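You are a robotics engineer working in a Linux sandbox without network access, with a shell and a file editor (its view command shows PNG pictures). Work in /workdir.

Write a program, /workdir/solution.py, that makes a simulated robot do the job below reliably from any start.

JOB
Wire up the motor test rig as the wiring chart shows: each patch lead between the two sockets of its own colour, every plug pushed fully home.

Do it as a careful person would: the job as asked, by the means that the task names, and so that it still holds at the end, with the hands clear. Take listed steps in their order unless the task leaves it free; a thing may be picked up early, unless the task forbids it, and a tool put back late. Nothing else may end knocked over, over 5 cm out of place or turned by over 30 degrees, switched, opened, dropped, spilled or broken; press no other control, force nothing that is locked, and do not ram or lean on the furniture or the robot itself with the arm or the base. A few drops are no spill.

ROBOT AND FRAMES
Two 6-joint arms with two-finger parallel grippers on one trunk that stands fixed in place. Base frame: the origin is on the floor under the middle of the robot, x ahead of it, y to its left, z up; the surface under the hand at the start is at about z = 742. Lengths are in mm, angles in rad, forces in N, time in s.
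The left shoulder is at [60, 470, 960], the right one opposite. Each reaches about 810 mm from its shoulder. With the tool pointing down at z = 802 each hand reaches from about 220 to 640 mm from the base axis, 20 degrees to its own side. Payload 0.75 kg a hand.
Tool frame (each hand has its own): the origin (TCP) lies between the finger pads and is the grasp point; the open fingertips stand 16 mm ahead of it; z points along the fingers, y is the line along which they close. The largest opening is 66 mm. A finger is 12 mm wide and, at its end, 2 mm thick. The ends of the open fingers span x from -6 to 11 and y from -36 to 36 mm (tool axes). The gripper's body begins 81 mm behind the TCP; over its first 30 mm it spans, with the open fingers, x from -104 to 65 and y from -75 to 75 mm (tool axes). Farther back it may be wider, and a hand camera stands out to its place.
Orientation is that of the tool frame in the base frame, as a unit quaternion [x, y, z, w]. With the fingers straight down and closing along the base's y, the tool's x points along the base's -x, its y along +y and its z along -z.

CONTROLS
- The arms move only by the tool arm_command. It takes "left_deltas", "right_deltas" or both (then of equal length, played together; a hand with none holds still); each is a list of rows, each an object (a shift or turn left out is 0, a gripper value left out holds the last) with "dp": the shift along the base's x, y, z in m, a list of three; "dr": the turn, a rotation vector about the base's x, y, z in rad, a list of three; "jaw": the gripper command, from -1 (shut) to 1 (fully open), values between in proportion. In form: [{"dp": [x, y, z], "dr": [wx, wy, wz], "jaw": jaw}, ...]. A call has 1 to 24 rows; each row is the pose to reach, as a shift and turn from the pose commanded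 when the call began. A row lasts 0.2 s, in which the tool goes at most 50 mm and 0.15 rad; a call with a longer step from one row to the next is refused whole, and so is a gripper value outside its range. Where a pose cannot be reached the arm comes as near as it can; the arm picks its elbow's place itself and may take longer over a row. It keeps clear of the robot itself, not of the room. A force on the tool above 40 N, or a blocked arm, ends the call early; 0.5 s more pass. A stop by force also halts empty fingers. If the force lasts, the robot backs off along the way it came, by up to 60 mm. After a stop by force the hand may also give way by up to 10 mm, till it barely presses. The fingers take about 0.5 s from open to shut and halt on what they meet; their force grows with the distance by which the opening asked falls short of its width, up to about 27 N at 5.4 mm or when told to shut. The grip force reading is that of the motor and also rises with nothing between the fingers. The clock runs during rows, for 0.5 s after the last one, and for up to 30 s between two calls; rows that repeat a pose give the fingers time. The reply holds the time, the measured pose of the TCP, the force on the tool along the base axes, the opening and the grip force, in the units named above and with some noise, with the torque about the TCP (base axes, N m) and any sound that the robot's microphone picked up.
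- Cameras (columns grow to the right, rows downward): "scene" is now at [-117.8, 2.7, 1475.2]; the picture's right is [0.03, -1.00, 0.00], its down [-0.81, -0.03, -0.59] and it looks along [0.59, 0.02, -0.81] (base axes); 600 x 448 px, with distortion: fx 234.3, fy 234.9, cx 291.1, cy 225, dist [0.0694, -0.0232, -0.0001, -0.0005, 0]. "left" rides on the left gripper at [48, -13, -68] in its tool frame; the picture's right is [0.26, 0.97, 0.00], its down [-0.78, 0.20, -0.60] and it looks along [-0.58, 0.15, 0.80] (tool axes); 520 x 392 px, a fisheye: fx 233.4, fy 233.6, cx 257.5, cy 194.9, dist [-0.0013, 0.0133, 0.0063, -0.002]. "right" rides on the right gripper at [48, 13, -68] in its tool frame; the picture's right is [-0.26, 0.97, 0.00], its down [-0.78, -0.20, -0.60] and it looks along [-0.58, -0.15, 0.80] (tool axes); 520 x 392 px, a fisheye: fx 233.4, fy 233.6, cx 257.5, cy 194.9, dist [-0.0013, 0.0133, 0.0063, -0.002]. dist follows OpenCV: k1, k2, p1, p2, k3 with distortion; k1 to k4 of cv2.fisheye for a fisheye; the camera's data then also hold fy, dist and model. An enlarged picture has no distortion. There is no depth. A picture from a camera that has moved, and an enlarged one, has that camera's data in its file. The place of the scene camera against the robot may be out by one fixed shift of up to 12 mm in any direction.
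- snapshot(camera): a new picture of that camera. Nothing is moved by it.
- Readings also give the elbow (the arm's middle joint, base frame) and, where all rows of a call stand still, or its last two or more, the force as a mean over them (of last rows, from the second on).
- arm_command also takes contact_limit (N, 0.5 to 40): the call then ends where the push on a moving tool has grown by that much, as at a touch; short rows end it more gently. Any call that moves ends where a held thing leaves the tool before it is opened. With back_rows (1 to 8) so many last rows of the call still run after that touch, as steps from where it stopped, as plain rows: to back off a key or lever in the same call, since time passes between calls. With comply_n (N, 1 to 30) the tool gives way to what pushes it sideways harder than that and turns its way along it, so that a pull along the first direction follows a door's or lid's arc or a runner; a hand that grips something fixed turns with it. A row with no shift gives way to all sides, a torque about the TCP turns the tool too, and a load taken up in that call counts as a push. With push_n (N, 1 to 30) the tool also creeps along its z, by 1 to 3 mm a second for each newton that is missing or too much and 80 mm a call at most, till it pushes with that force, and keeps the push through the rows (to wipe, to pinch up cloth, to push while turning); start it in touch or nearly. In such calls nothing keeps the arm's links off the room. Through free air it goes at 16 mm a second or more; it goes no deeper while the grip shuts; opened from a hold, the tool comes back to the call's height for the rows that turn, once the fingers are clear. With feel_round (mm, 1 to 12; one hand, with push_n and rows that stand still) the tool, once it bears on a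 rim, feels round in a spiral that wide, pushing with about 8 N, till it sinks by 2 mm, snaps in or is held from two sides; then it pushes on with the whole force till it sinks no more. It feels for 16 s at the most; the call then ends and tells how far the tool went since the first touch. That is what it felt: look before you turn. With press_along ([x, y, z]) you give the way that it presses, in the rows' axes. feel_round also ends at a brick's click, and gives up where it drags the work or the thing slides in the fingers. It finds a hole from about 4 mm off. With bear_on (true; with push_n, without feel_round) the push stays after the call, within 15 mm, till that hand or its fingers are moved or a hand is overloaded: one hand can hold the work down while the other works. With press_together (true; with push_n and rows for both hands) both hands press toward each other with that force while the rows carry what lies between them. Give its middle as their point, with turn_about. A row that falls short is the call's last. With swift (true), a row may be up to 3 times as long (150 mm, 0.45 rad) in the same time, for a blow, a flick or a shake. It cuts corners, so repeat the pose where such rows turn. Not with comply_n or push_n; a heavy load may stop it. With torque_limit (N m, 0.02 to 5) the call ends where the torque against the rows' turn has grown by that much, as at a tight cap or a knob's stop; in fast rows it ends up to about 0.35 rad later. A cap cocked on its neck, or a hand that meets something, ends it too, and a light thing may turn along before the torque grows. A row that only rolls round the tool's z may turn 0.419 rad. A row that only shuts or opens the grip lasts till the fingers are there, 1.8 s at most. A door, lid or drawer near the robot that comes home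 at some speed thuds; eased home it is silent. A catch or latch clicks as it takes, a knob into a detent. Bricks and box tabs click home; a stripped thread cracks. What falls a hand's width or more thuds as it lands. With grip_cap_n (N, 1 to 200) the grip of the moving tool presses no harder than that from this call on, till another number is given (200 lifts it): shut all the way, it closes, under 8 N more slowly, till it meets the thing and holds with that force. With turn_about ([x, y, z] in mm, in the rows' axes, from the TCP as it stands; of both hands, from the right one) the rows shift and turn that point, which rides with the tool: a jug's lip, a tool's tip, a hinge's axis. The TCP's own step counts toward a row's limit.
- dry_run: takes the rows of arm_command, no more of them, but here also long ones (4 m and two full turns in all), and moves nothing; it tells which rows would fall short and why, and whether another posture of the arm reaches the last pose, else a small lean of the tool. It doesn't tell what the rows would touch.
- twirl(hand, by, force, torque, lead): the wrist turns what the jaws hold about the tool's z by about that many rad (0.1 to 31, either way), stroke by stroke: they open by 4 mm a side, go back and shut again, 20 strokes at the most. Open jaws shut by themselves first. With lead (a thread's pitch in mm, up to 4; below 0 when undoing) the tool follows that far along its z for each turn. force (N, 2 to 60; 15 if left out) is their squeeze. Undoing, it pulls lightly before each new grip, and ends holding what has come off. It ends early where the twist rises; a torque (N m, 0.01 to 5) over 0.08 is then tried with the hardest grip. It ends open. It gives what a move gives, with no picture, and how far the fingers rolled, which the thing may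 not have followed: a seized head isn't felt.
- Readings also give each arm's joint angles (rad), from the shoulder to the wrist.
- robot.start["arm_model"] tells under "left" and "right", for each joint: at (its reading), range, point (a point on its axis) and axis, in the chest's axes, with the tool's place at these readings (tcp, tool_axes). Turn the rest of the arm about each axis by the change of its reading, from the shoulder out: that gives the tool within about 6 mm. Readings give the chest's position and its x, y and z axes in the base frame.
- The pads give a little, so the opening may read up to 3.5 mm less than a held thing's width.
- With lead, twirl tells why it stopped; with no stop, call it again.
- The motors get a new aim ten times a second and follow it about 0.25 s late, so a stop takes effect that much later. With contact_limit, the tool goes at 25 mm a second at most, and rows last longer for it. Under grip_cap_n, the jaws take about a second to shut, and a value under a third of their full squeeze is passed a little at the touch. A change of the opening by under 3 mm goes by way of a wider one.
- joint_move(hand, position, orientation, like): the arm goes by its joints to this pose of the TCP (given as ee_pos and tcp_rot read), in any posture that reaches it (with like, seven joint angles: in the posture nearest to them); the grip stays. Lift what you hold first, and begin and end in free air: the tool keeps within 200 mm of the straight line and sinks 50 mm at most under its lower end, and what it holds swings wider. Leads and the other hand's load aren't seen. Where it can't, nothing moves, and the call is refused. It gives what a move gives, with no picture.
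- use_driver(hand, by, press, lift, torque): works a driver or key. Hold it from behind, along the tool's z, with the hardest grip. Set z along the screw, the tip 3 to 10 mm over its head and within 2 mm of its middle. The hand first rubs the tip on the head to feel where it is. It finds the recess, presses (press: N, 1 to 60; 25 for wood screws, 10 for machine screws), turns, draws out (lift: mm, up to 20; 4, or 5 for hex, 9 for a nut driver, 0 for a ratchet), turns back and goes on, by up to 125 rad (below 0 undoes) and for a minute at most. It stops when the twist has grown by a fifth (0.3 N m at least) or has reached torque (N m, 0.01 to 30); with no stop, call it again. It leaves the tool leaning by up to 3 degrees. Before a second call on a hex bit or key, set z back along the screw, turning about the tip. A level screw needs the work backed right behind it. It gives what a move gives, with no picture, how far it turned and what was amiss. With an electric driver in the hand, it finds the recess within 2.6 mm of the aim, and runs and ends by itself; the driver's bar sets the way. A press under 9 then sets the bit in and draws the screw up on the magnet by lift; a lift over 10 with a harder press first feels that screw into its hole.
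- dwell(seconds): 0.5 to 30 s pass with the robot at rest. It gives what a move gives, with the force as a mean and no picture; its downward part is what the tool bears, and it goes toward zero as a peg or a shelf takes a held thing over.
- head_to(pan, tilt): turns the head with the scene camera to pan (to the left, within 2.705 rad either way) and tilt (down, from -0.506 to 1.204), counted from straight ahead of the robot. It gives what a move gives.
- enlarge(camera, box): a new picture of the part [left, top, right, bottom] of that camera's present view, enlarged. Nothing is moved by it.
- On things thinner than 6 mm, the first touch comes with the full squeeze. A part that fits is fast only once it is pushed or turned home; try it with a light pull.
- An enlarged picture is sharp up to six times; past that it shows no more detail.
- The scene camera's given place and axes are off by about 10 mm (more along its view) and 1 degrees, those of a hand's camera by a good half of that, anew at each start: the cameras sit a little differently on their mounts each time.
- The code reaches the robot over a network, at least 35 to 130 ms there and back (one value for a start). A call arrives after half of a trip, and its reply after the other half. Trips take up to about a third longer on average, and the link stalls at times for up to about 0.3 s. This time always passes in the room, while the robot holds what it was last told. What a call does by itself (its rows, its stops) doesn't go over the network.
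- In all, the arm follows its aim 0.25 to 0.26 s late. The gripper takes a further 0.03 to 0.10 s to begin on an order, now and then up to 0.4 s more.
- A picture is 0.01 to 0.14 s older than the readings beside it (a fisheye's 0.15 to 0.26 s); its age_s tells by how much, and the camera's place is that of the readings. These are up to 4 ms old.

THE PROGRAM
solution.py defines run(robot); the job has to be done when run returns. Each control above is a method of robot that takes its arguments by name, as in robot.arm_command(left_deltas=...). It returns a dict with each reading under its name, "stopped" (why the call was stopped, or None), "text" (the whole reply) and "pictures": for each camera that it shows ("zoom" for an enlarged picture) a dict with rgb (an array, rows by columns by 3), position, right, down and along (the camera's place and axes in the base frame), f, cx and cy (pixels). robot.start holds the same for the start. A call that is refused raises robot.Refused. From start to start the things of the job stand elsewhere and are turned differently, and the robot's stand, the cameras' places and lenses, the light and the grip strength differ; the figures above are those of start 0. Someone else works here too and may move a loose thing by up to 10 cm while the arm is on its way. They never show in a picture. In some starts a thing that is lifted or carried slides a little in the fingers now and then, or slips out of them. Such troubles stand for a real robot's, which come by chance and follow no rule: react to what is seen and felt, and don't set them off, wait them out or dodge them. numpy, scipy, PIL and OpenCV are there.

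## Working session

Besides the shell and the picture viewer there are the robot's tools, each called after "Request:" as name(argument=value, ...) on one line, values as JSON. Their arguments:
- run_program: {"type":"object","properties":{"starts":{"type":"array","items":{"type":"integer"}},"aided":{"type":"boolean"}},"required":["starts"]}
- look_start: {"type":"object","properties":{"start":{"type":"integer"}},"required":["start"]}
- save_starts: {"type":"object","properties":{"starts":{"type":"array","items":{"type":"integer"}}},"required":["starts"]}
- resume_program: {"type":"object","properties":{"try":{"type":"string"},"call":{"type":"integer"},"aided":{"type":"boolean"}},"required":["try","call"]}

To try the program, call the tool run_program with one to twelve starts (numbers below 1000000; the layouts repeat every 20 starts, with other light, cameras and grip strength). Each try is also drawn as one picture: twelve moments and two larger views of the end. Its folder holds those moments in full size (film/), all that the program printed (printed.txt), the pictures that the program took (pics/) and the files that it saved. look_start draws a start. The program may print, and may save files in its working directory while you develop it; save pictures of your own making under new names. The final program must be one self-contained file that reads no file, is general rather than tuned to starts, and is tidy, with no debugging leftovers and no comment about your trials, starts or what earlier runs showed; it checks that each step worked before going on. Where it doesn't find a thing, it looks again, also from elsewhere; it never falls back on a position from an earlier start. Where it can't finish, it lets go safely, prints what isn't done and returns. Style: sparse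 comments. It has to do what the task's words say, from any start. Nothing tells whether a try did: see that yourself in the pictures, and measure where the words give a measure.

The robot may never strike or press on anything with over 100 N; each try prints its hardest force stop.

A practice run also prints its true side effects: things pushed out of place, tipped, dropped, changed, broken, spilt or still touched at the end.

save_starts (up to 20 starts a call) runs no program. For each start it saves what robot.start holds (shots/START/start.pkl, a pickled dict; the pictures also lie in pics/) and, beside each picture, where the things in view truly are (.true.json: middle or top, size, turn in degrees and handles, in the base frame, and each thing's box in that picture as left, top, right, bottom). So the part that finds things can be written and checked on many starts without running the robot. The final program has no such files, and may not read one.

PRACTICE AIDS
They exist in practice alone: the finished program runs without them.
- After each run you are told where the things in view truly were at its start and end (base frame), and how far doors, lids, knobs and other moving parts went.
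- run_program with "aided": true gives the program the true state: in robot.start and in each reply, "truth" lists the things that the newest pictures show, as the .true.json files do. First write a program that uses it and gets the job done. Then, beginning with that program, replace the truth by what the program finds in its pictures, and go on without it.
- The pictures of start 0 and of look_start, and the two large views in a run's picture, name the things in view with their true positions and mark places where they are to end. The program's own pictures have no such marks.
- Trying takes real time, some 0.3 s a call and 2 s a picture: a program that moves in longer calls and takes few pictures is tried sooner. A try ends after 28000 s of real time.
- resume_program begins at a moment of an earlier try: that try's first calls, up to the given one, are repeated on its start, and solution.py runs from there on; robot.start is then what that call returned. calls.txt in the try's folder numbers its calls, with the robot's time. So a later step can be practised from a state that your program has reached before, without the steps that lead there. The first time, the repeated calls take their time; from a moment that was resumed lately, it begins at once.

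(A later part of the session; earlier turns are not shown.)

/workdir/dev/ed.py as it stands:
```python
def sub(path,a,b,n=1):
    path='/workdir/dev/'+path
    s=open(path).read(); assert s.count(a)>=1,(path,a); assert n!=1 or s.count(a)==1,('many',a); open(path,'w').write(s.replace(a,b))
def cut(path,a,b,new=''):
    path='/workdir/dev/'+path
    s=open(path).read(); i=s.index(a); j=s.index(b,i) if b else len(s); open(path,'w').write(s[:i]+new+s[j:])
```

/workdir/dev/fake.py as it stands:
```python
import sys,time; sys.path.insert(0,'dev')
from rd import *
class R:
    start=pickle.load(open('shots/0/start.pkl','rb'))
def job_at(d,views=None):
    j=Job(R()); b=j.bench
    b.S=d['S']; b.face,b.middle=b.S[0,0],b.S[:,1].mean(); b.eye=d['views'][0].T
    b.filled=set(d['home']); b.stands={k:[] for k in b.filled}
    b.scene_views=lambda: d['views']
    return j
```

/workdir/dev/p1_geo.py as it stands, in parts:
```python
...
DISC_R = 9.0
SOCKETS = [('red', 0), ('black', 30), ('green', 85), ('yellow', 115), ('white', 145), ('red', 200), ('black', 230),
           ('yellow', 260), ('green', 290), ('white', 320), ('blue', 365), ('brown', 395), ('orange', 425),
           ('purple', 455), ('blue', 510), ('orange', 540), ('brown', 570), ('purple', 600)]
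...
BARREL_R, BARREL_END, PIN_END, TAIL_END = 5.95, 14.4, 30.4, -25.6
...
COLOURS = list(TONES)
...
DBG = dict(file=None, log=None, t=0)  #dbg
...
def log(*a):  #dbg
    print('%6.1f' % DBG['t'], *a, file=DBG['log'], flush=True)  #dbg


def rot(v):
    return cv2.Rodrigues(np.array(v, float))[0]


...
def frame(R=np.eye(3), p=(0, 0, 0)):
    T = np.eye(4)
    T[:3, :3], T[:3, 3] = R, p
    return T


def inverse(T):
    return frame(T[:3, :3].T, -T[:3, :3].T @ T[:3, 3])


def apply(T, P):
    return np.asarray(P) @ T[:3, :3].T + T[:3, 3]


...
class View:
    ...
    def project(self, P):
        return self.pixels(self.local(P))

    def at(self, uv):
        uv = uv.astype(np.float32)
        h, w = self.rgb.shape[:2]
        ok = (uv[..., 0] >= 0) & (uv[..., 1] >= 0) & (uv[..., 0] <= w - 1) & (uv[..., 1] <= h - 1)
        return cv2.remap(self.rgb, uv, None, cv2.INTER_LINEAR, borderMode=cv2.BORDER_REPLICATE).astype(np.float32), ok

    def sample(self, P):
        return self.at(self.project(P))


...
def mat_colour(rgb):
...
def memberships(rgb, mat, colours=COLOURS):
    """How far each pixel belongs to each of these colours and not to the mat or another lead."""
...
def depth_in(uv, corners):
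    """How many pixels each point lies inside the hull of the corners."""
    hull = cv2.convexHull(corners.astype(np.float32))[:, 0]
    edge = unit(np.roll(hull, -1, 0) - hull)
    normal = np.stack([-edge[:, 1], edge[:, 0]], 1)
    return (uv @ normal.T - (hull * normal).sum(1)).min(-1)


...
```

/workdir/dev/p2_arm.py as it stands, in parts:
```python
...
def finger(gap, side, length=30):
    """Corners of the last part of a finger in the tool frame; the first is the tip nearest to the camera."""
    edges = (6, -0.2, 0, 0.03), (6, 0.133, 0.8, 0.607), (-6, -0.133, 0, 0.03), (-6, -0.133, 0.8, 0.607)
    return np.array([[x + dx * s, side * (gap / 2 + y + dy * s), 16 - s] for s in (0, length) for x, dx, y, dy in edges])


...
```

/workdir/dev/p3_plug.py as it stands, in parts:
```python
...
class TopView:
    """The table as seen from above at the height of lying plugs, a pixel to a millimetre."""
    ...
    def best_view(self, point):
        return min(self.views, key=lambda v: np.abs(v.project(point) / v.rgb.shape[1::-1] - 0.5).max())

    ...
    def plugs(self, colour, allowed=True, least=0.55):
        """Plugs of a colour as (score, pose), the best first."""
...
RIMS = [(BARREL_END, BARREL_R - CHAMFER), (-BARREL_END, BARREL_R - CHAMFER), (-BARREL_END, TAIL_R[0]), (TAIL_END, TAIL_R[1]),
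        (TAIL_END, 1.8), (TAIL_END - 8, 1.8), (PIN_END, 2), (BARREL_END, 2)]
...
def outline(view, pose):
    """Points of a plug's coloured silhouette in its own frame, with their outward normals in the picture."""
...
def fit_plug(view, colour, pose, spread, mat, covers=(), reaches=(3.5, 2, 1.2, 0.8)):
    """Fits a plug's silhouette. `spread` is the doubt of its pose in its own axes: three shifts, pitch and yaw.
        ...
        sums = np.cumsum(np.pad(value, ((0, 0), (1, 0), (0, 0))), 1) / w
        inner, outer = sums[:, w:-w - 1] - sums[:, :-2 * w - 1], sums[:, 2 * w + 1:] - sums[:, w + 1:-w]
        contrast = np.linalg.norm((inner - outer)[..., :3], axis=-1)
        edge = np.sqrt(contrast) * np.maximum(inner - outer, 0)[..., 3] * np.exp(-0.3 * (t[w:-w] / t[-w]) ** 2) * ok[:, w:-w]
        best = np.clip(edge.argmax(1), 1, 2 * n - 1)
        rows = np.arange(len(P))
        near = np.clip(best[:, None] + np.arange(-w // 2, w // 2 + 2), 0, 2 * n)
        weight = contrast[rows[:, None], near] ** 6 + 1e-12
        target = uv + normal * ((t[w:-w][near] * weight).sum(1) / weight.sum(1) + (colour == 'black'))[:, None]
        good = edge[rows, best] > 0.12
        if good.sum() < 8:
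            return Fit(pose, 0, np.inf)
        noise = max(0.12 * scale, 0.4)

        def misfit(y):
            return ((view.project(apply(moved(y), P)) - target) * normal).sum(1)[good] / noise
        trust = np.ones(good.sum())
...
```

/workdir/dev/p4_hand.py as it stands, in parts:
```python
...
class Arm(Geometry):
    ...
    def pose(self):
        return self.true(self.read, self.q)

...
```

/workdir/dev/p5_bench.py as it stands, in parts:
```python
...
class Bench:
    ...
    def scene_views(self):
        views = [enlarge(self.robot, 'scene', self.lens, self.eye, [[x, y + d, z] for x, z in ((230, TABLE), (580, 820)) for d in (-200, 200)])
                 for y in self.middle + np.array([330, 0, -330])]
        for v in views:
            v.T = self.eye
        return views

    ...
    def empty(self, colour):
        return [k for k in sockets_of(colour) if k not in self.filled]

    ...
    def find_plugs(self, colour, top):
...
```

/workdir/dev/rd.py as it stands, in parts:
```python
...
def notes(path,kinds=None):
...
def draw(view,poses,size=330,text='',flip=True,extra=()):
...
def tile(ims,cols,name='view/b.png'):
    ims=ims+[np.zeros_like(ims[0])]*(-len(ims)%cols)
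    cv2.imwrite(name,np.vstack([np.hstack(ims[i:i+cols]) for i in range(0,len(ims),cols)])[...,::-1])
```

```bash
cd /workdir && cat > dev/st1.py <<'E'
import sys; sys.path.insert(0,'dev')
from rd import *
import collections
out={}
for run in sys.argv[1:]:
    R=collections.defaultdict(list)
    for i,(k,t,d) in enumerate(notes('runs/'+run,('look',))):
        if '23' in run and 600<t<2400 or i%2: continue
        views=d['views']; mat=mat_colour(np.concatenate([v.rgb.reshape(-1,3) for v in views]))
        for k in d['home']:
            socket=d['S'][k]; view=min(views,key=lambda v:np.abs(v.project(socket)/v.rgb.shape[1::-1]-0.5).max())
            disc = socket + [(DISC_R + 1) * rot(X * a)[:, 1] for a in np.arange(0, 6.3, 0.4)]
            fit = min((fit_plug(view, SOCKETS[k][0], frame(p=socket - (BARREL_END + o) * X), [3, 0.5, 0.05, 0.002, 0.02], mat,[(disc, False)], (2, 1.2, 0.8)) for o in (0, 4, 8)), key=lambda f: f.misfit)
            R[k].append((i,socket[0]-BARREL_END-fit.pose[0,3],fit.share))
    print(run)
    for k in sorted(R): 
        r=np.array(R[k]); m=np.median(r[:,1])
        print('  ',k,SOCKETS[k][0][:3],'%.1f(%.2f)'%(m,np.median(r[:,2])),' '.join('%d:%.1f(%.2f)'%tuple(x) for x in r if abs(x[1]-m)>0.6 or x[2]<0.6))
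E
python3 dev/st1.py 014_start20 014_start21 > /tmp/a.txt & python3 dev/st1.py 014_start23 014_start25 > /tmp/b.txt; wait; cat /tmp/a.txt /tmp/b.txt | cut -c1-170
```

```text
014_start20
   0 red 0.5(1.00) 
   1 bla 2.5(0.55) 6:1.7(0.50) 8:1.9(0.48) 10:1.7(0.71) 12:1.8(0.69) 14:1.9(0.60) 16:2.7(0.60) 18:2.7(0.52) 20:2.4(0.52) 22:2.7(0.55) 24:3.4(0.55) 26:2.3(0.55) 28:2.9(0.4
   2 gre 0.8(1.00) 
   3 yel 0.6(1.00) 28:3.2(1.00)
   4 whi 0.3(1.00) 
   5 red 0.5(1.00) 
   6 bla 2.2(0.85) 8:1.6(0.85) 10:1.6(0.95) 24:2.9(0.83) 26:4.4(0.81) 32:3.0(0.79)
   7 yel 0.7(1.00) 28:1.9(1.00) 30:2.1(1.00)
   8 gre 2.1(0.98) 8:2.9(0.98) 10:3.2(0.95) 18:2.9(1.00) 22:1.3(0.97) 26:1.4(0.93) 28:3.2(1.00) 30:2.8(1.00) 32:1.4(0.95)
   9 whi 0.4(1.00) 
   10 blu 1.6(1.00) 
   11 bro 0.3(1.00) 
   12 ora 0.1(1.00) 
   13 pur 0.3(1.00) 
   14 blu 1.0(1.00) 
   15 ora -0.4(1.00) 
   16 bro -0.2(0.97) 
   17 pur 0.5(1.00) 
014_start21
   0 red -0.1(1.00) 
   1 bla 2.3(0.74) 4:1.6(0.72)
   2 gre 0.1(0.98) 
   3 yel -0.5(1.00) 
   4 whi 0.2(0.95) 28:-0.6(0.95)
   5 red 0.3(0.99) 
   6 bla 3.4(0.76) 6:1.4(0.74) 8:1.6(0.86) 10:1.4(0.83) 12:1.5(0.95) 14:4.3(0.77) 16:4.3(0.77) 18:4.2(0.70) 28:4.2(0.73)
   7 yel 0.3(1.00) 
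   8 gre 0.1(0.98) 
   9 whi -0.3(0.98) 
   10 blu 0.5(0.95) 
   11 bro 0.4(1.00) 
   12 ora -0.1(1.00) 
   13 pur 0.0(1.00) 
   14 blu 0.9(1.00) 
   15 ora -0.2(1.00) 
   16 bro 0.5(0.98) 
   17 pur 0.2(0.98) 
014_start23
   0 red 0.6(1.00) 
   1 bla 2.2(0.64) 6:1.4(0.57) 8:1.4(0.76) 34:1.6(0.58) 50:3.3(0.55) 52:4.7(0.48)
   2 gre 0.5(1.00) 
   3 yel -0.2(0.90) 
   4 whi 0.1(1.00) 
   5 red 0.3(1.00) 
   6 bla 4.1(0.90) 10:2.3(0.95) 54:4.8(0.81) 56:1.6(0.78)
   7 yel 0.6(1.00) 
   8 gre 1.2(0.95) 
   9 whi 2.9(1.00) 4:0.3(1.00) 6:0.4(1.00) 8:0.3(1.00) 10:0.2(1.00) 32:0.2(1.00) 56:-0.3(1.00)
   10 blu 1.3(1.00) 
   11 bro 0.4(1.00) 
   12 ora -0.3(1.00) 50:0.4(1.00) 54:0.4(1.00) 56:0.4(1.00)
   13 pur 0.7(1.00) 
   14 blu 0.4(0.93) 
   15 ora -0.1(1.00) 
   16 bro 0.3(0.97) 
   17 pur 0.2(1.00) 
014_start25
   0 red 3.9(0.98) 12:-0.7(1.00) 32:0.4(0.95) 34:0.4(0.95)
   1 bla 2.3(0.67) 34:3.3(0.60)
   2 gre 0.5(1.00) 
   3 yel 0.1(1.00) 
   4 whi 0.1(0.93) 
   5 red 1.7(0.95) 10:-0.3(1.00) 12:-0.0(1.00) 34:-0.1(0.95)
   6 bla 1.3(0.88) 24:3.0(0.80)
   7 yel -0.2(1.00) 
   8 gre 0.0(0.95) 
   9 whi -0.8(0.98) 
   10 blu 0.7(0.97) 20:-0.0(1.00) 22:0.1(1.00) 24:-0.0(1.00) 26:1.4(0.97) 28:1.3(0.95) 30:1.3(0.95) 32:1.3(0.95) 34:-0.2(0.97)
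   11 bro -0.2(1.00) 
   12 ora -0.6(1.00) 
   13 pur -0.2(1.00) 
   14 blu 1.1(0.98) 24:0.5(1.00)
   15 ora -1.1(0.60) 28:-0.9(0.60) 30:-1.1(0.60) 32:-1.1(0.60) 34:-1.2(0.55)
   16 bro -0.2(1.00) 
   17 pur -0.2(1.00) 
```

```bash
cd /workdir && python3 - <<'E'
import sys; sys.path.insert(0,'dev')
from ed import *
sub('p3_plug.py',"+ (colour == 'black'))[:, None]","+ 0.25 * scale * (colour == 'black'))[:, None]")
E
cat > dev/st2.py <<'E'
import sys; sys.path.insert(0,'dev')
from rd import *
ims=[]
for a in sys.argv[1:]:
    run,k,idx=a.split(':'); k=int(k); idx=list(map(int,idx.split(',')))
    for i,(_,t,d) in enumerate(notes('runs/'+run,('look',))):
        if i not in idx: continue
        views=d['views']; mat=mat_colour(np.concatenate([v.rgb.reshape(-1,3) for v in views]))
        socket=d['S'][k]; view=min(views,key=lambda v:np.abs(v.project(socket)/v.rgb.shape[1::-1]-0.5).max())
        disc = socket + [(DISC_R + 1) * rot(X * a)[:, 1] for a in np.arange(0, 6.3, 0.4)]
        F=[fit_plug(view, SOCKETS[k][0], frame(p=socket - (BARREL_END + o) * X), [3, 0.5, 0.05, 0.002, 0.02], mat,[(disc, False)], (2, 1.2, 0.8)) for o in (0, 4, 8)]
        fit=min(F,key=lambda f:f.misfit)
        c=view.project(socket-22*X).astype(int); K=4
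        im=cv2.resize(view.rgb[c[1]-50:c[1]+50,c[0]-25:c[0]+25],None,fx=K,fy=K,interpolation=cv2.INTER_CUBIC)
        im=np.clip(255*(im/255.)**0.8,0,255).astype(np.uint8); raw=im.copy()
        P,n,sc=outline(view,fit.pose)
        for p in view.project(apply(fit.pose,P)): cv2.circle(im,tuple(map(int,(p-c+[25.5,50.5])*K)),1,(255,255,0),-1)
        cv2.putText(im,'%d:%d '%(k,i)+' '.join('%.1f'%(socket[0]-BARREL_END-f.pose[0,3]) for f in F),(2,392),0,0.5,(255,0,255),1,cv2.LINE_AA)
        print(a,i,sc,[round(f.misfit,2) for f in F])
        ims.append(np.hstack([raw,im]))
tile(ims,4)
E
python3 dev/st2.py 014_start20:8:8,22,28,32 014_start20:6:8,26 014_start20:1:8,24 014_start20:3:26,28 014_start25:10:24,26
```

```text
014_start20:8:8,22,28,32 8 1.2248023551546843 [np.float64(0.75), np.float64(1.02), np.float64(1.1)]
014_start20:8:8,22,28,32 22 1.2233332063764228 [np.float64(0.64), np.float64(1.02), np.float64(1.1)]
014_start20:8:8,22,28,32 28 1.225035283719536 [np.float64(0.67), np.float64(0.85), np.float64(1.12)]
014_start20:8:8,22,28,32 32 1.223460933868664 [np.float64(0.73), np.float64(0.98), np.float64(1.14)]
014_start20:6:8,26 8 1.2217617547182906 [np.float64(0.46), np.float64(0.83), np.float64(1.38)]
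014_start20:6:8,26 26 1.2223968663379987 [np.float64(0.87), np.float64(0.96), np.float64(1.58)]
014_start20:1:8,24 8 1.1755421203374685 [np.float64(1.35), np.float64(1.18), np.float64(1.85)]
014_start20:1:8,24 24 1.1755994794228715 [np.float64(1.37), np.float64(1.54), np.float64(2.0)]
014_start20:3:26,28 26 1.1978347600265418 [np.float64(0.55), np.float64(0.74), np.float64(1.21)]
014_start20:3:26,28 28 1.1999086549900506 [np.float64(0.53), np.float64(0.55), np.float64(0.91)]
014_start25:10:24,26 24 1.2668306884923477 [np.float64(0.3), np.float64(0.95), np.float64(1.32)]
014_start25:10:24,26 26 1.2681420301593633 [np.float64(0.53), np.float64(0.67), np.float64(1.06)]
```

View /workdir/view/b.png

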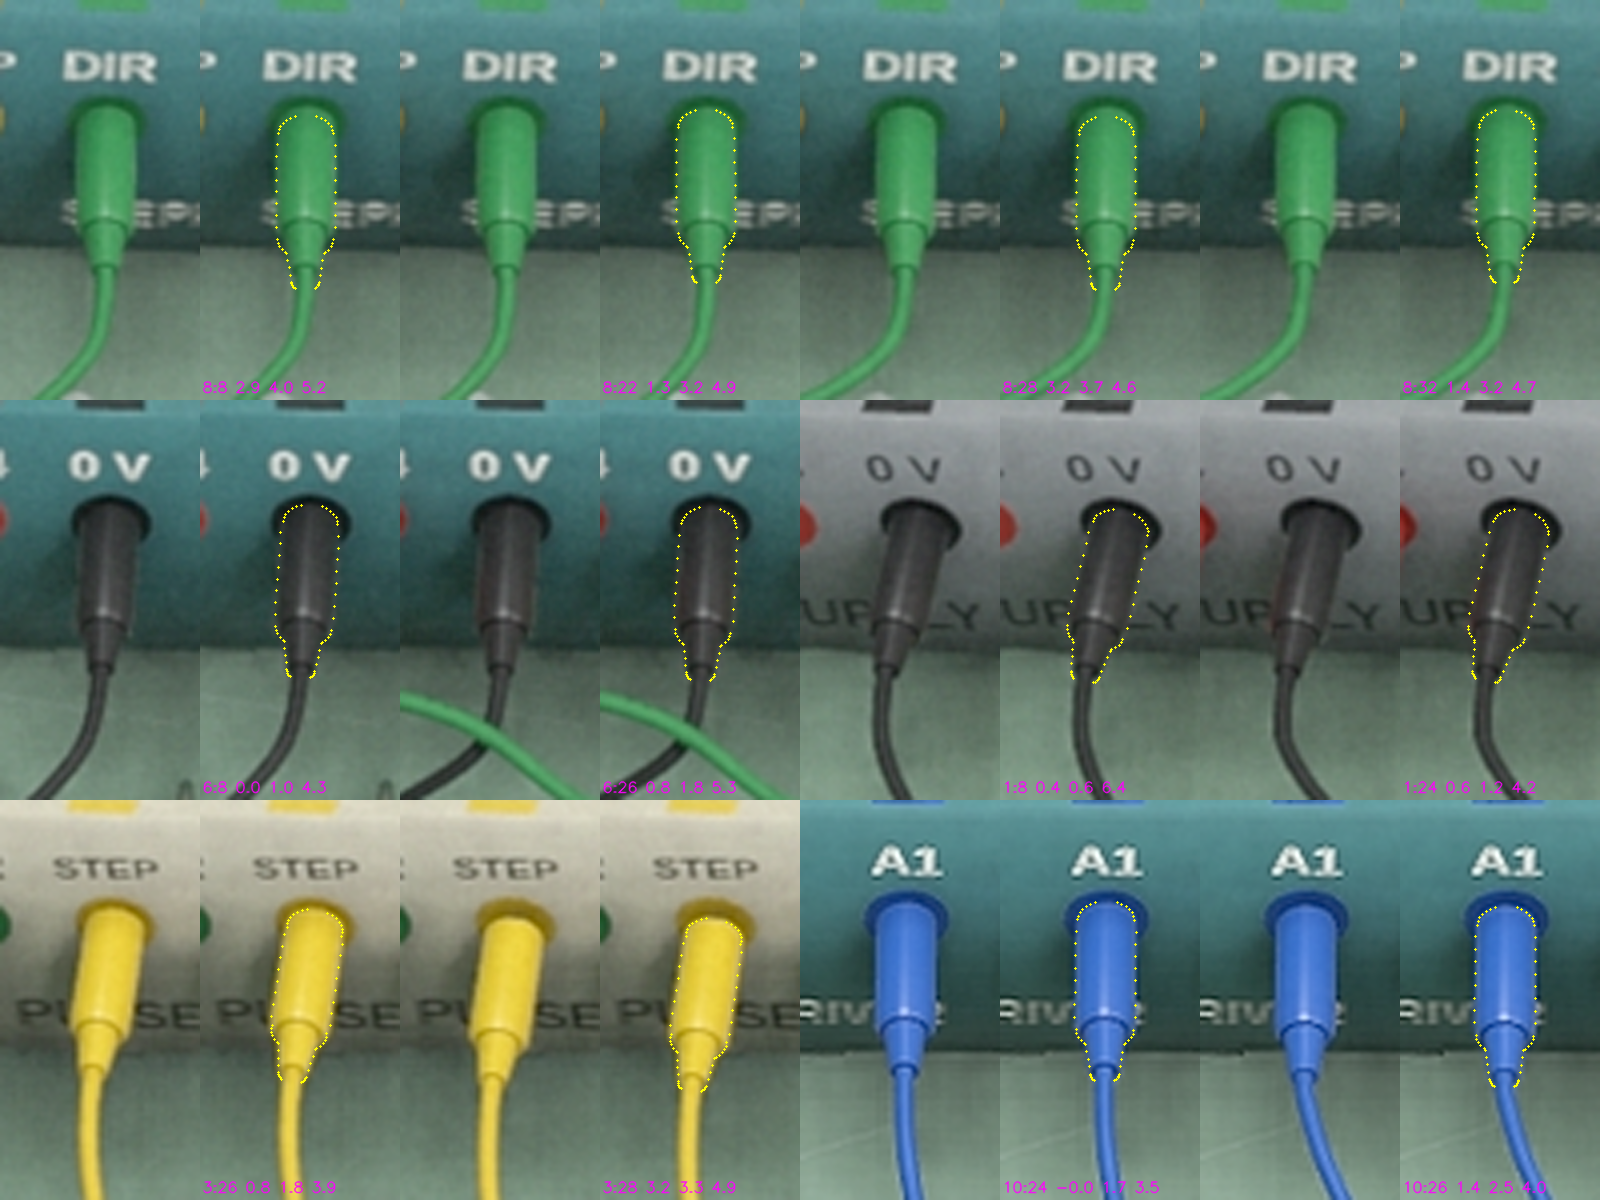

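```bash
cd /workdir && cat > dev/st3.py <<'E'
import sys; sys.path.insert(0,'dev')
from rd import *
import collections
OUT=np.arange(-4,14,0.1)
def prof(view,socket):
    a=np.linspace(-0.7,0.7,9); ring=np.c_[0*a,np.sin(a),np.cos(a)]; S=[]
    for (s,r),sign in zip((RIMS[0],RIMS[1],RIMS[3]),(1,-1,-1)):
        P=socket+(s-BARREL_END-OUT)[:,None,None]*X+r*ring
        f=lambda d: np.log(view.sample(P+d*X)[0].mean(-1)+15)
        S.append(sign*np.median(f(-0.8)-f(0.8),1))
    return np.array(S)
R={}
for run in sys.argv[1:]:
    for i,(k,t,d) in enumerate(notes('runs/'+run,('look',))):
        if '23' in run and 600<t<2400: continue
        views=d['views']
        for k in d['home']:
            socket=d['S'][k]; view=min(views,key=lambda v:np.abs(v.project(socket)/v.rgb.shape[1::-1]-0.5).max())
            R.setdefault((run,k),[]).append((i,prof(view,socket)))
pickle.dump(R,open('dev/st3.pkl','wb'))
E
python3 dev/st3.py 014_start20 014_start21 014_start23 014_start25 && cat > dev/st4.py <<'E'
import sys; sys.path.insert(0,'dev')
from rd import *
OUT=np.arange(-4,14,0.1)
R=pickle.load(open('dev/st3.pkl','rb'))
for k in range(18):
    line=''
    for run in ('014_start20','014_start21','014_start23','014_start25'):
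        P=np.median([p for i,p in R[run,k][:3]],0); w=np.abs(OUT)<3
        line+=' | '+' '.join('%4.1f(%2.0f)'%(OUT[w][p[w].argmax()],100*p[w].max()) for p in P)
    print('%2d'%k,SOCKETS[k][0][:3],line)
E
python3 dev/st4.py
```

```text
 0 red  |  0.3(42)  1.6(30) -0.1(24) | -0.2(58)  1.1(38) -0.4(34) |  0.4(47)  1.8(32)  0.2(33) |  0.7(50)  1.5(24) -0.3(17)
 1 bla  |  0.4(41)  1.6(46) -0.4(26) | -0.1(60)  1.6(57) -0.4(43) |  0.0(52)  1.5(47) -0.5(32) |  0.1(81)  1.6(62) -0.2(62)
 2 gre  |  0.5(41)  1.8(28)  0.0(30) | -0.2(71)  1.1(49) -0.6(49) |  0.2(52)  1.2(37) -0.5(31) |  0.2(85)  1.0(59) -0.6(55)
 3 yel  |  0.4(45)  1.8(23)  0.0(22) | -0.1(63)  1.1(29) -0.8(31) |  0.2(49)  1.1(24) -0.9(25) |  0.5(65)  1.7(35) -0.2(47)
 4 whi  |  0.6(38)  2.2(16)  0.3(20) |  0.0(39)  1.2( 8) -0.3(13) |  0.1(36)  1.1(15) -0.9(18) |  0.2(49)  1.8(20)  0.0(38)
 5 red  |  0.4(35)  1.6(24) -0.5(21) |  0.3(58)  1.3(38) -0.6(32) |  0.2(40)  1.5(29) -1.1(21) |  0.5(61)  1.5(51) -0.7(39)
 6 bla  |  0.2(40)  1.9(41) -0.2(30) | -0.3(54)  1.2(67) -0.8(46) |  0.2(42)  2.0(46) -0.4(33) |  0.3(65)  0.8(61) -1.3(36)
 7 yel  |  0.1(32)  1.1(24) -0.6(17) |  0.6(66)  1.8(27)  0.1(32) |  0.1(42)  1.3(24) -0.6(26) |  0.5(71)  1.1(39) -0.7(34)
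 8 gre  |  0.4(40)  1.5(28) -0.4(24) |  0.0(65)  1.0(51) -0.7(46) |  0.3(46)  1.3(35) -0.7(32) |  0.1(77)  1.0(57) -0.9(69)
 9 whi  | -3.0(35)  1.6(14)  0.1(12) |  0.4(44)  1.3(16) -0.2(17) | -3.0(38)  1.7(15)  0.1(18) |  0.2(53)  0.8(27) -1.1(25)
10 blu  |  0.2(29)  1.5(24) -0.4(18) |  0.1(51)  1.3(35) -0.3(35) |  0.4(31)  1.9(26) -0.1(29) |  0.3(51)  0.8(40) -1.0(41)
11 bro  |  0.2(34)  1.4(29)  0.0(22) |  0.1(56)  1.2(44) -0.4(39) |  0.6(40)  2.1(33)  0.3(29) |  0.0(57)  1.0(46) -0.9(45)
12 ora  |  0.2(29)  1.3(23) -0.4(17) |  0.0(55)  1.6(30) -0.5(32) |  0.1(38)  1.3(26) -0.4(29) |  0.2(51)  0.6(41) -1.1(42)
13 pur  |  0.3(27)  1.3(23) -0.5(20) |  0.2(45)  1.5(40) -0.3(37) |  0.6(36)  2.1(27)  0.3(21) |  0.0(48)  0.8(51) -0.6(35)
14 blu  |  0.0(29)  1.4(23) -0.5(18) | -0.1(45)  0.9(33) -0.8(27) |  0.2(41)  1.1(27) -0.8(20) |  0.2(50)  1.6(44) -0.2(36)
15 ora  |  0.3(26)  1.1(21) -0.8(19) |  0.2(52)  1.6(26)  0.0(34) |  0.5(42)  1.1(25) -0.4(21) |  0.1(63)  1.0(48) -1.6(24)
16 bro  |  0.1(32)  1.4(32) -0.4(26) |  0.2(52)  1.4(45) -0.5(32) |  0.4(40)  1.7(29) -0.1(28) |  0.1(55)  1.3(64) -0.6(47)
17 pur  |  0.1(31)  1.2(23) -0.5(20) |  0.1(42)  2.0(36) -0.2(33) |  0.1(37)  1.2(24) -0.7(24) |  0.2(48)  1.1(46) -0.7(38)
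```

```bash
cd /workdir && cat > dev/st4.py <<'E'
import sys; sys.path.insert(0,'dev')
from rd import *
OUT=np.arange(-4,14,0.1)
R=pickle.load(open('dev/st3.pkl','rb'))
for run in ('014_start20','014_start21','014_start23','014_start25'):
    print(run); meds=[]; low=[]
    for k in range(18):
        r=[]
        for i,P in R[run,k]:
            s=sum(np.roll(p,-n)*w for p,n,w in zip(P,(2,14,-4),(1,1,1))); s[OUT<-1.5]=0; s[OUT>12]=0
            r.append((i,OUT[s.argmax()],s.max()))
        r=np.array(r); m=np.median(r[:2,1]); meds.append(m); low.append(r[:,2].min())
        odd=[x for x in r if abs(x[1]-m)>0.45]
        if odd: print('  ',k,SOCKETS[k][0][:3],'%.1f(%.2f)'%(m,np.median(r[:,2])),' '.join('%d:%.1f(%.0f)'%(x[0],x[1],100*x[2]) for x in odd))
    print('   first',np.array(meds).round(1),'weakest %.2f'%min(low))
E
python3 dev/st4.py | cut -c1-250
```

```text
014_start20
   3 yel 0.3(0.89) 27:2.5(104) 28:2.6(103)
   7 yel -0.1(0.73) 27:1.4(94) 28:1.4(94) 29:1.4(93) 30:1.4(94)
   8 gre 0.0(0.95) 5:0.5(93) 18:0.5(100) 19:0.6(92) 20:0.6(92) 21:0.6(98) 22:0.6(95) 23:0.5(98) 24:0.6(97) 25:0.6(98) 26:0.5(99) 27:0.6(99) 28:0.6(102) 29:0.6(100) 30:0.5(103) 31:0.6(105)
   10 blu -0.0(0.75) 26:0.4(80) 27:0.4(76) 32:0.4(77)
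   11 bro -0.0(0.85) 16:0.4(78) 18:0.4(80) 21:0.4(87) 28:0.4(89)
   14 blu -0.2(0.72) 25:0.2(71) 26:0.2(72) 27:0.2(76)
   first [ 0.2  0.2  0.5  0.3  0.7  0.1  0.3 -0.1  0.   0.4 -0.  -0.  -0.  -0.2 -0.2 -0.3 -0.1 -0.1] weakest 0.55
014_start21
   1 bla 0.1(1.59) 12:0.5(159)
   4 whi -0.2(0.64) 13:0.9(66) 14:0.9(67) 15:0.9(67) 16:0.9(69) 17:0.9(68) 18:0.9(68) 19:1.0(66) 20:1.0(66) 21:1.0(66) 22:1.0(64) 23:1.0(67) 24:1.0(66) 25:0.9(65) 26:1.0(64) 27:1.0(64)
   5 red -0.1(1.31) 22:0.7(125) 23:0.7(135) 24:0.6(131) 25:0.6(131) 26:0.6(128) 27:0.7(131) 28:0.6(131) 29:0.7(131)
   6 bla -0.2(1.55) 13:1.3(151) 14:1.3(158) 15:1.2(158) 16:1.3(163) 17:1.4(155) 18:1.4(152) 19:1.4(154) 20:1.2(156) 21:1.2(154) 22:1.6(120) 23:1.7(142) 24:1.5(146) 25:1.5(151) 26:1.4(146) 27:1.5(154) 28:1.4(147)
   14 blu -0.5(1.07) 15:0.0(117) 16:0.0(116) 17:0.2(107) 18:0.2(109) 19:0.2(109) 20:0.2(107) 21:0.2(107) 22:0.2(107) 23:0.2(107) 24:0.2(107) 25:0.2(107) 26:0.2(105) 27:0.2(106) 28:0.2(109) 29:0.2(107)
   17 pur 0.6(1.01) 25:0.1(99) 29:0.1(98)
   first [-0.3  0.1 -0.3 -0.3 -0.2 -0.1 -0.2  0.6 -0.3  0.1  0.1 -0.1  0.2  0.1 -0.5  0.3 -0.1  0.6] weakest 0.57
014_start23
   1 bla 0.0(1.21) 39:0.5(115) 43:0.5(128) 54:0.5(122)
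   4 whi -0.2(0.71) 32:0.5(71) 33:0.4(71) 38:0.5(76) 39:0.4(74) 40:0.5(75) 41:0.5(73) 42:0.4(74) 43:0.4(73) 44:0.4(72) 45:0.5(75) 46:0.5(72) 47:0.4(70) 48:0.5(71) 49:0.4(76) 50:0.4(73) 51:0.5(72) 52:0.4(73) 53:0.4(76) 54:0.4(68) 55:0.4(69) 56:0.6(75)
   6 bla 0.5(1.03) 32:2.3(97) 33:2.1(103) 34:2.3(97) 35:2.9(97) 36:2.1(92) 37:2.2(93) 38:2.4(108) 39:2.2(104) 40:2.1(102) 41:2.3(100) 42:2.4(98) 43:2.2(108) 44:2.2(106) 45:2.1(100) 46:2.4(101) 47:2.3(107) 48:2.4(103) 49:2.6(100) 50:2.5(105) 51:2.2(10
   7 yel -0.1(0.91) 42:0.3(88) 44:0.3(90) 46:0.3(91) 48:0.3(92)
   9 whi 0.5(0.89) 35:3.0(87) 36:3.0(90) 37:3.0(92) 38:3.1(89) 39:3.1(90) 40:3.3(89) 41:3.1(91) 42:3.0(92) 43:3.1(93) 44:3.2(91) 45:3.0(89) 46:3.0(92) 47:3.1(87) 48:3.2(89) 49:3.3(90) 50:3.1(91) 51:3.1(87) 52:3.1(90) 53:3.0(89) 54:3.1(91) 55:3.2(91) 
   12 ora -0.1(0.91) 50:0.6(93) 51:0.5(90) 52:0.4(87) 53:0.5(89) 54:0.5(91) 55:0.7(91) 56:0.6(85)
   15 ora -0.1(0.90) 54:0.4(85) 55:0.4(94)
   17 pur -0.1(0.76) 45:0.3(73) 46:0.3(80) 52:0.3(77) 53:0.3(74) 54:0.3(78) 55:0.3(77)
   first [ 0.5  0.  -0.1 -0.3 -0.2  0.1  0.5 -0.1  0.   0.5  0.4  0.6 -0.1  0.6 -0.2 -0.1  0.3 -0.1] weakest 0.62
014_start25
   0 red 0.2(1.38) 12:-0.5(148) 13:0.9(156) 16:4.4(132) 17:4.4(130) 18:4.4(138) 19:4.4(136) 20:4.3(136) 21:4.4(136) 22:4.3(137) 23:4.4(137) 24:4.4(138) 25:4.3(135) 26:4.4(137) 27:4.3(135) 28:4.4(140) 29:4.3(143) 30:4.3(145) 31:4.3(151)
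   2 gre -0.2(1.69) 11:0.5(173) 12:0.3(183) 13:0.5(182) 14:0.3(166) 15:0.3(168) 21:0.2(169) 25:0.2(165)
   5 red -0.1(1.61) 13:1.2(160) 14:1.6(149) 15:1.6(152) 16:1.7(157) 17:1.7(159) 18:1.8(163) 19:2.0(162) 20:1.7(162) 21:1.7(164) 22:1.7(164) 23:1.8(164) 24:1.7(163) 25:1.7(161) 26:1.7(162) 27:1.7(160) 28:1.8(165) 29:1.7(161) 30:1.8(159) 31:2.0(166) 32
   10 blu -0.4(1.45) 26:0.9(145) 27:0.8(151) 28:0.9(148) 29:0.9(149) 30:0.9(152) 31:0.9(152) 32:0.9(154) 33:0.8(153)
   14 blu 0.4(1.42) 28:0.9(149) 29:0.9(149) 30:0.9(147) 31:0.9(149) 33:0.9(150) 34:1.0(146)
   first [ 0.2  0.1 -0.2  0.3  0.5 -0.1 -0.3 -0.2 -0.4 -0.2 -0.4 -0.4 -0.6 -0.3  0.4 -0.4 -0.1 -0.3] weakest 0.90
```

```bash
cd /workdir && cat > dev/h7.py <<'E'
import sys; sys.path.insert(0,'dev')
from rd import *
rows=[]; ims=[]
for run in ('014_start20','014_start21','014_start23','014_start25','013_start0','013_start1','013_start3','013_start5'):
    fresh=False
    for k,t,d in notes('runs/'+run,('held','hover')):
        if k=='hover': fresh=True; continue
        if not fresh: continue
        fresh=False
        v=d['view']; pose=d['seen']; c=d['colour']
        eye=apply(inverse(pose),v.T[:3,3]); a=np.arctan2(eye[2],eye[1])+np.linspace(-0.8,0.8,9)
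        s=np.arange(-13,14,0.5)
        P=np.stack(np.broadcast_arrays(s[:,None],5.9*np.cos(a),5.9*np.sin(a)),-1)
        uv=v.project(apply(pose,P)); ok=np.ones(uv.shape[:2],bool)
        for sd in (1,-1): ok&=depth_in(uv,v.project(apply(v.tool,finger(d['gap'],sd))))<-4
        rgb=v.at(uv)[0]; m=memberships(rgb,d['mat']*0.6)
        sh={n:(x*ok).sum()/ok.sum() for n,x in m.items()}
        o=max((n for n in sh if n!=c),key=sh.get)
        rows.append((sh[o],run,t,c,o,sh[c],d))
rows.sort(key=lambda r:-r[0])
for r in rows[:20]: print('%.3f'%r[0],r[1],round(r[2]),r[3],r[4],'own %.2f'%r[5]); ims.append(draw(r[6]['view'],[],320,'%s %.0f %s %.2f'%(r[1][-7:],r[2],r[4],r[0])))
print(len(rows)); tile(ims,5)
E
python3 dev/h7.py
```

```text
0.482 014_start25 1042 orange blue own 0.29
0.293 014_start23 1556 brown orange own 0.66
0.235 014_start23 1301 brown orange own 0.68
0.211 014_start23 1428 brown orange own 0.72
0.203 014_start23 1591 brown orange own 0.71
0.200 014_start25 337 red black own 0.52
0.182 014_start25 453 green red own 0.66
0.153 014_start21 546 red white own 0.67
0.133 014_start23 1722 brown orange own 0.77
0.119 014_start23 2597 yellow black own 0.54
0.117 014_start20 430 brown orange own 0.79
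0.116 014_start21 134 white black own 0.82
0.105 014_start21 74 white black own 0.84
0.097 014_start25 911 brown orange own 0.83
0.087 014_start25 946 brown orange own 0.82
0.070 014_start20 202 black brown own 0.87
0.062 014_start23 1863 orange brown own 0.81
0.061 014_start25 708 black brown own 0.89
0.057 014_start23 236 black white own 0.86
0.050 014_start23 392 blue white own 0.80
104
```

View /workdir/view/b.png

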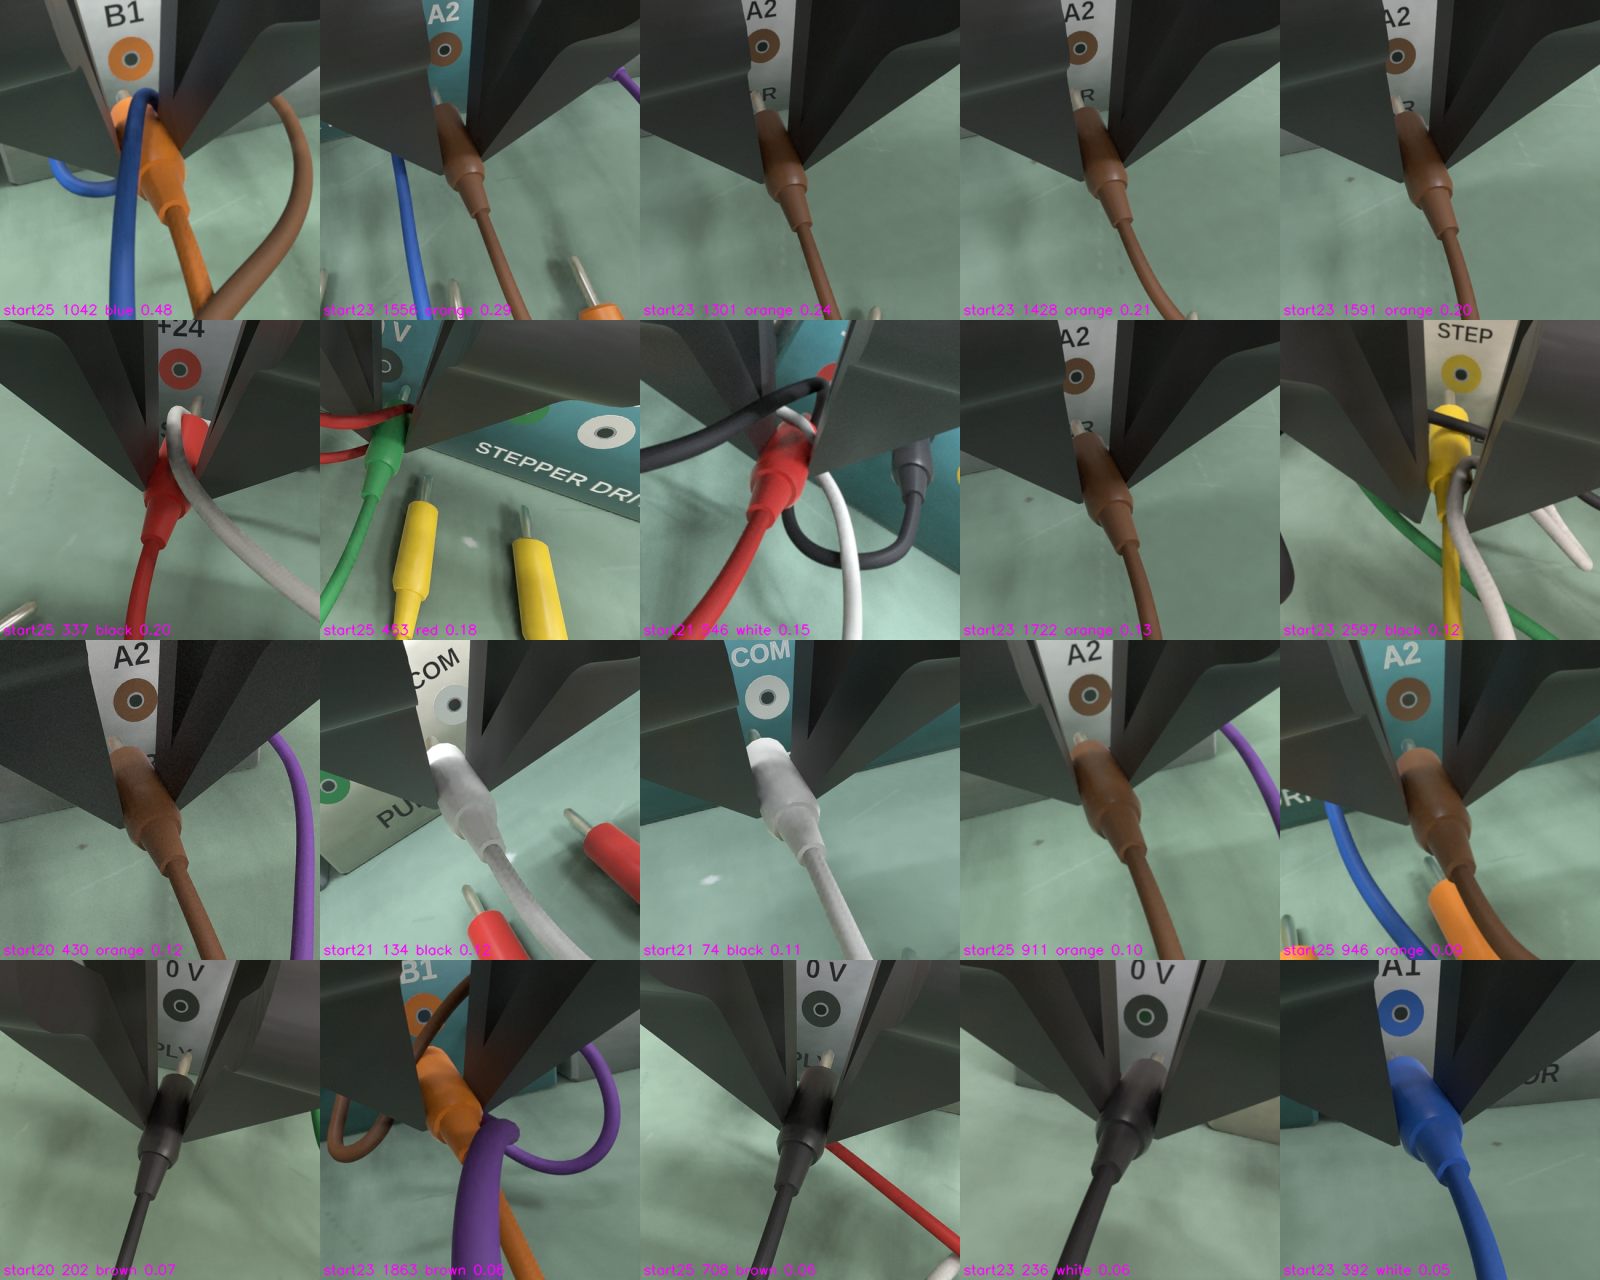

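```bash
cd /workdir && cat > dev/t7.py <<'E'
import sys; sys.path.insert(0,'dev')
from fake import *
import p1_geo
ims=[]
for run in sys.argv[2:]:
    prev=None
    for i,(k,t,d) in enumerate(notes('runs/'+run,('look',))):
        if '23' in run and 600<t<1700: continue
        b=job_at(d).bench; DBG['log']=open('/dev/null','w')
        b.top=TopView(b.scene_views(),(200,b.middle-520),(640,b.middle+520))
        for c in COLOURS:
            n=len(b.empty(c))
            if not n: continue
            L=b.find_plugs(c,b.top)
            if len(L)<n:
                key=(c,n,[p[:2,3].round(-1).tolist() for p in L])
                print(run,i,round(t),c,n,len(L),flush=True)
E
python3 dev/t7.py x 014_start20 014_start21 > /tmp/a.txt & python3 dev/t7.py x 014_start23 014_start25 > /tmp/b.txt; wait; cat /tmp/a.txt /tmp/b.txt | awk '{k=$1" "$4" "$5" "$6; a[k]=a[k]" "$2} END {for (k in a) print k":"a[k]}' | sort
```

```text
014_start20 orange 1 0: 21
014_start20 orange 2 1: 8 9 10 11 12
014_start20 red 2 0: 2
014_start20 white 1 0: 26
014_start20 white 2 1: 15 16 17 18 19 20 21 22 23 24 25
014_start21 green 2 0: 0 1 2 4 5 6 7 8 9 10 11 14 15 16 17 18 19
014_start21 green 2 1: 12 13
014_start21 red 2 1: 3 5 6 7 8 9 10 11
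014_start21 yellow 2 1: 13
014_start23 orange 1 0: 47
014_start23 red 2 0: 7 24
014_start23 white 1 0: 34
014_start23 yellow 1 0: 33 37
014_start25 green 1 0: 7
014_start25 red 1 0: 10
014_start25 red 2 0: 7
014_start25 red 2 1: 9
```

```bash
cd /workdir && cat > dev/t8.py <<'E'
import sys; sys.path.insert(0,'dev')
from fake import *
ims=[]
for a in sys.argv[1:]:
    run,c,idx=a.split(':'); idx=list(map(int,idx.split(',')))
    for i,(k,t,d) in enumerate(notes('runs/'+run,('look',))):
        if i not in idx: continue
        b=job_at(d).bench; top=TopView(b.scene_views(),(200,b.middle-520),(640,b.middle+520))
        free=(top.P[...,0]<b.face-4)|(np.abs(top.P[...,1]-b.middle)>335)
        m=top.member[c]*free; y=np.argmax(cv2.blur((cv2.blur(m,(6,6))**4).sum(0)[None],(60,1))[0]); y=int(np.clip(y,130,900))
        im=np.clip(255*(top.rgb/255)**0.8,0,255).astype(np.uint8); im=cv2.resize(im,None,fx=2,fy=2,interpolation=cv2.INTER_CUBIC); txt=''
        for s,p in top.plugs(c,free,0.35):
            f=fit_plug(top.best_view(p[:3,3]),c,p,[3,2,0.3,0.02,0.15],top.mat); txt+='%.2f+%.2f '%(s,f.share)
            A=(apply(f.pose,[[-14,0,0],[30,0,0]])[:,:2]-top.low)[:,::-1]*2
            cv2.line(im,tuple(map(int,A[0])),tuple(map(int,A[1])),(255,0,255),1)
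        mm=cv2.resize((m*255).astype(np.uint8),None,fx=2,fy=2)[...,None].repeat(3,2)
        out=np.hstack([x[:640,2*y-260:2*y+260][::-1,::-1] for x in (im,mm)]); out=cv2.resize(out,None,fx=0.5,fy=0.5,interpolation=cv2.INTER_AREA)
        cv2.putText(out,'%s %d %s'%(run[-2:],i,txt),(2,14),0,0.45,(255,255,0),1,cv2.LINE_AA); ims.append(out)
tile(ims,3)
E
python3 dev/t8.py 014_start20:orange:21,8 014_start20:red:2 014_start20:white:26,15 014_start21:green:0,14 014_start21:red:5 014_start23:red:7 014_start23:orange:47 014_start23:yellow:33 014_start25:green:7 014_start25:red:7,10 014_start23:white:34 && echo ok
```

```text
ok
```

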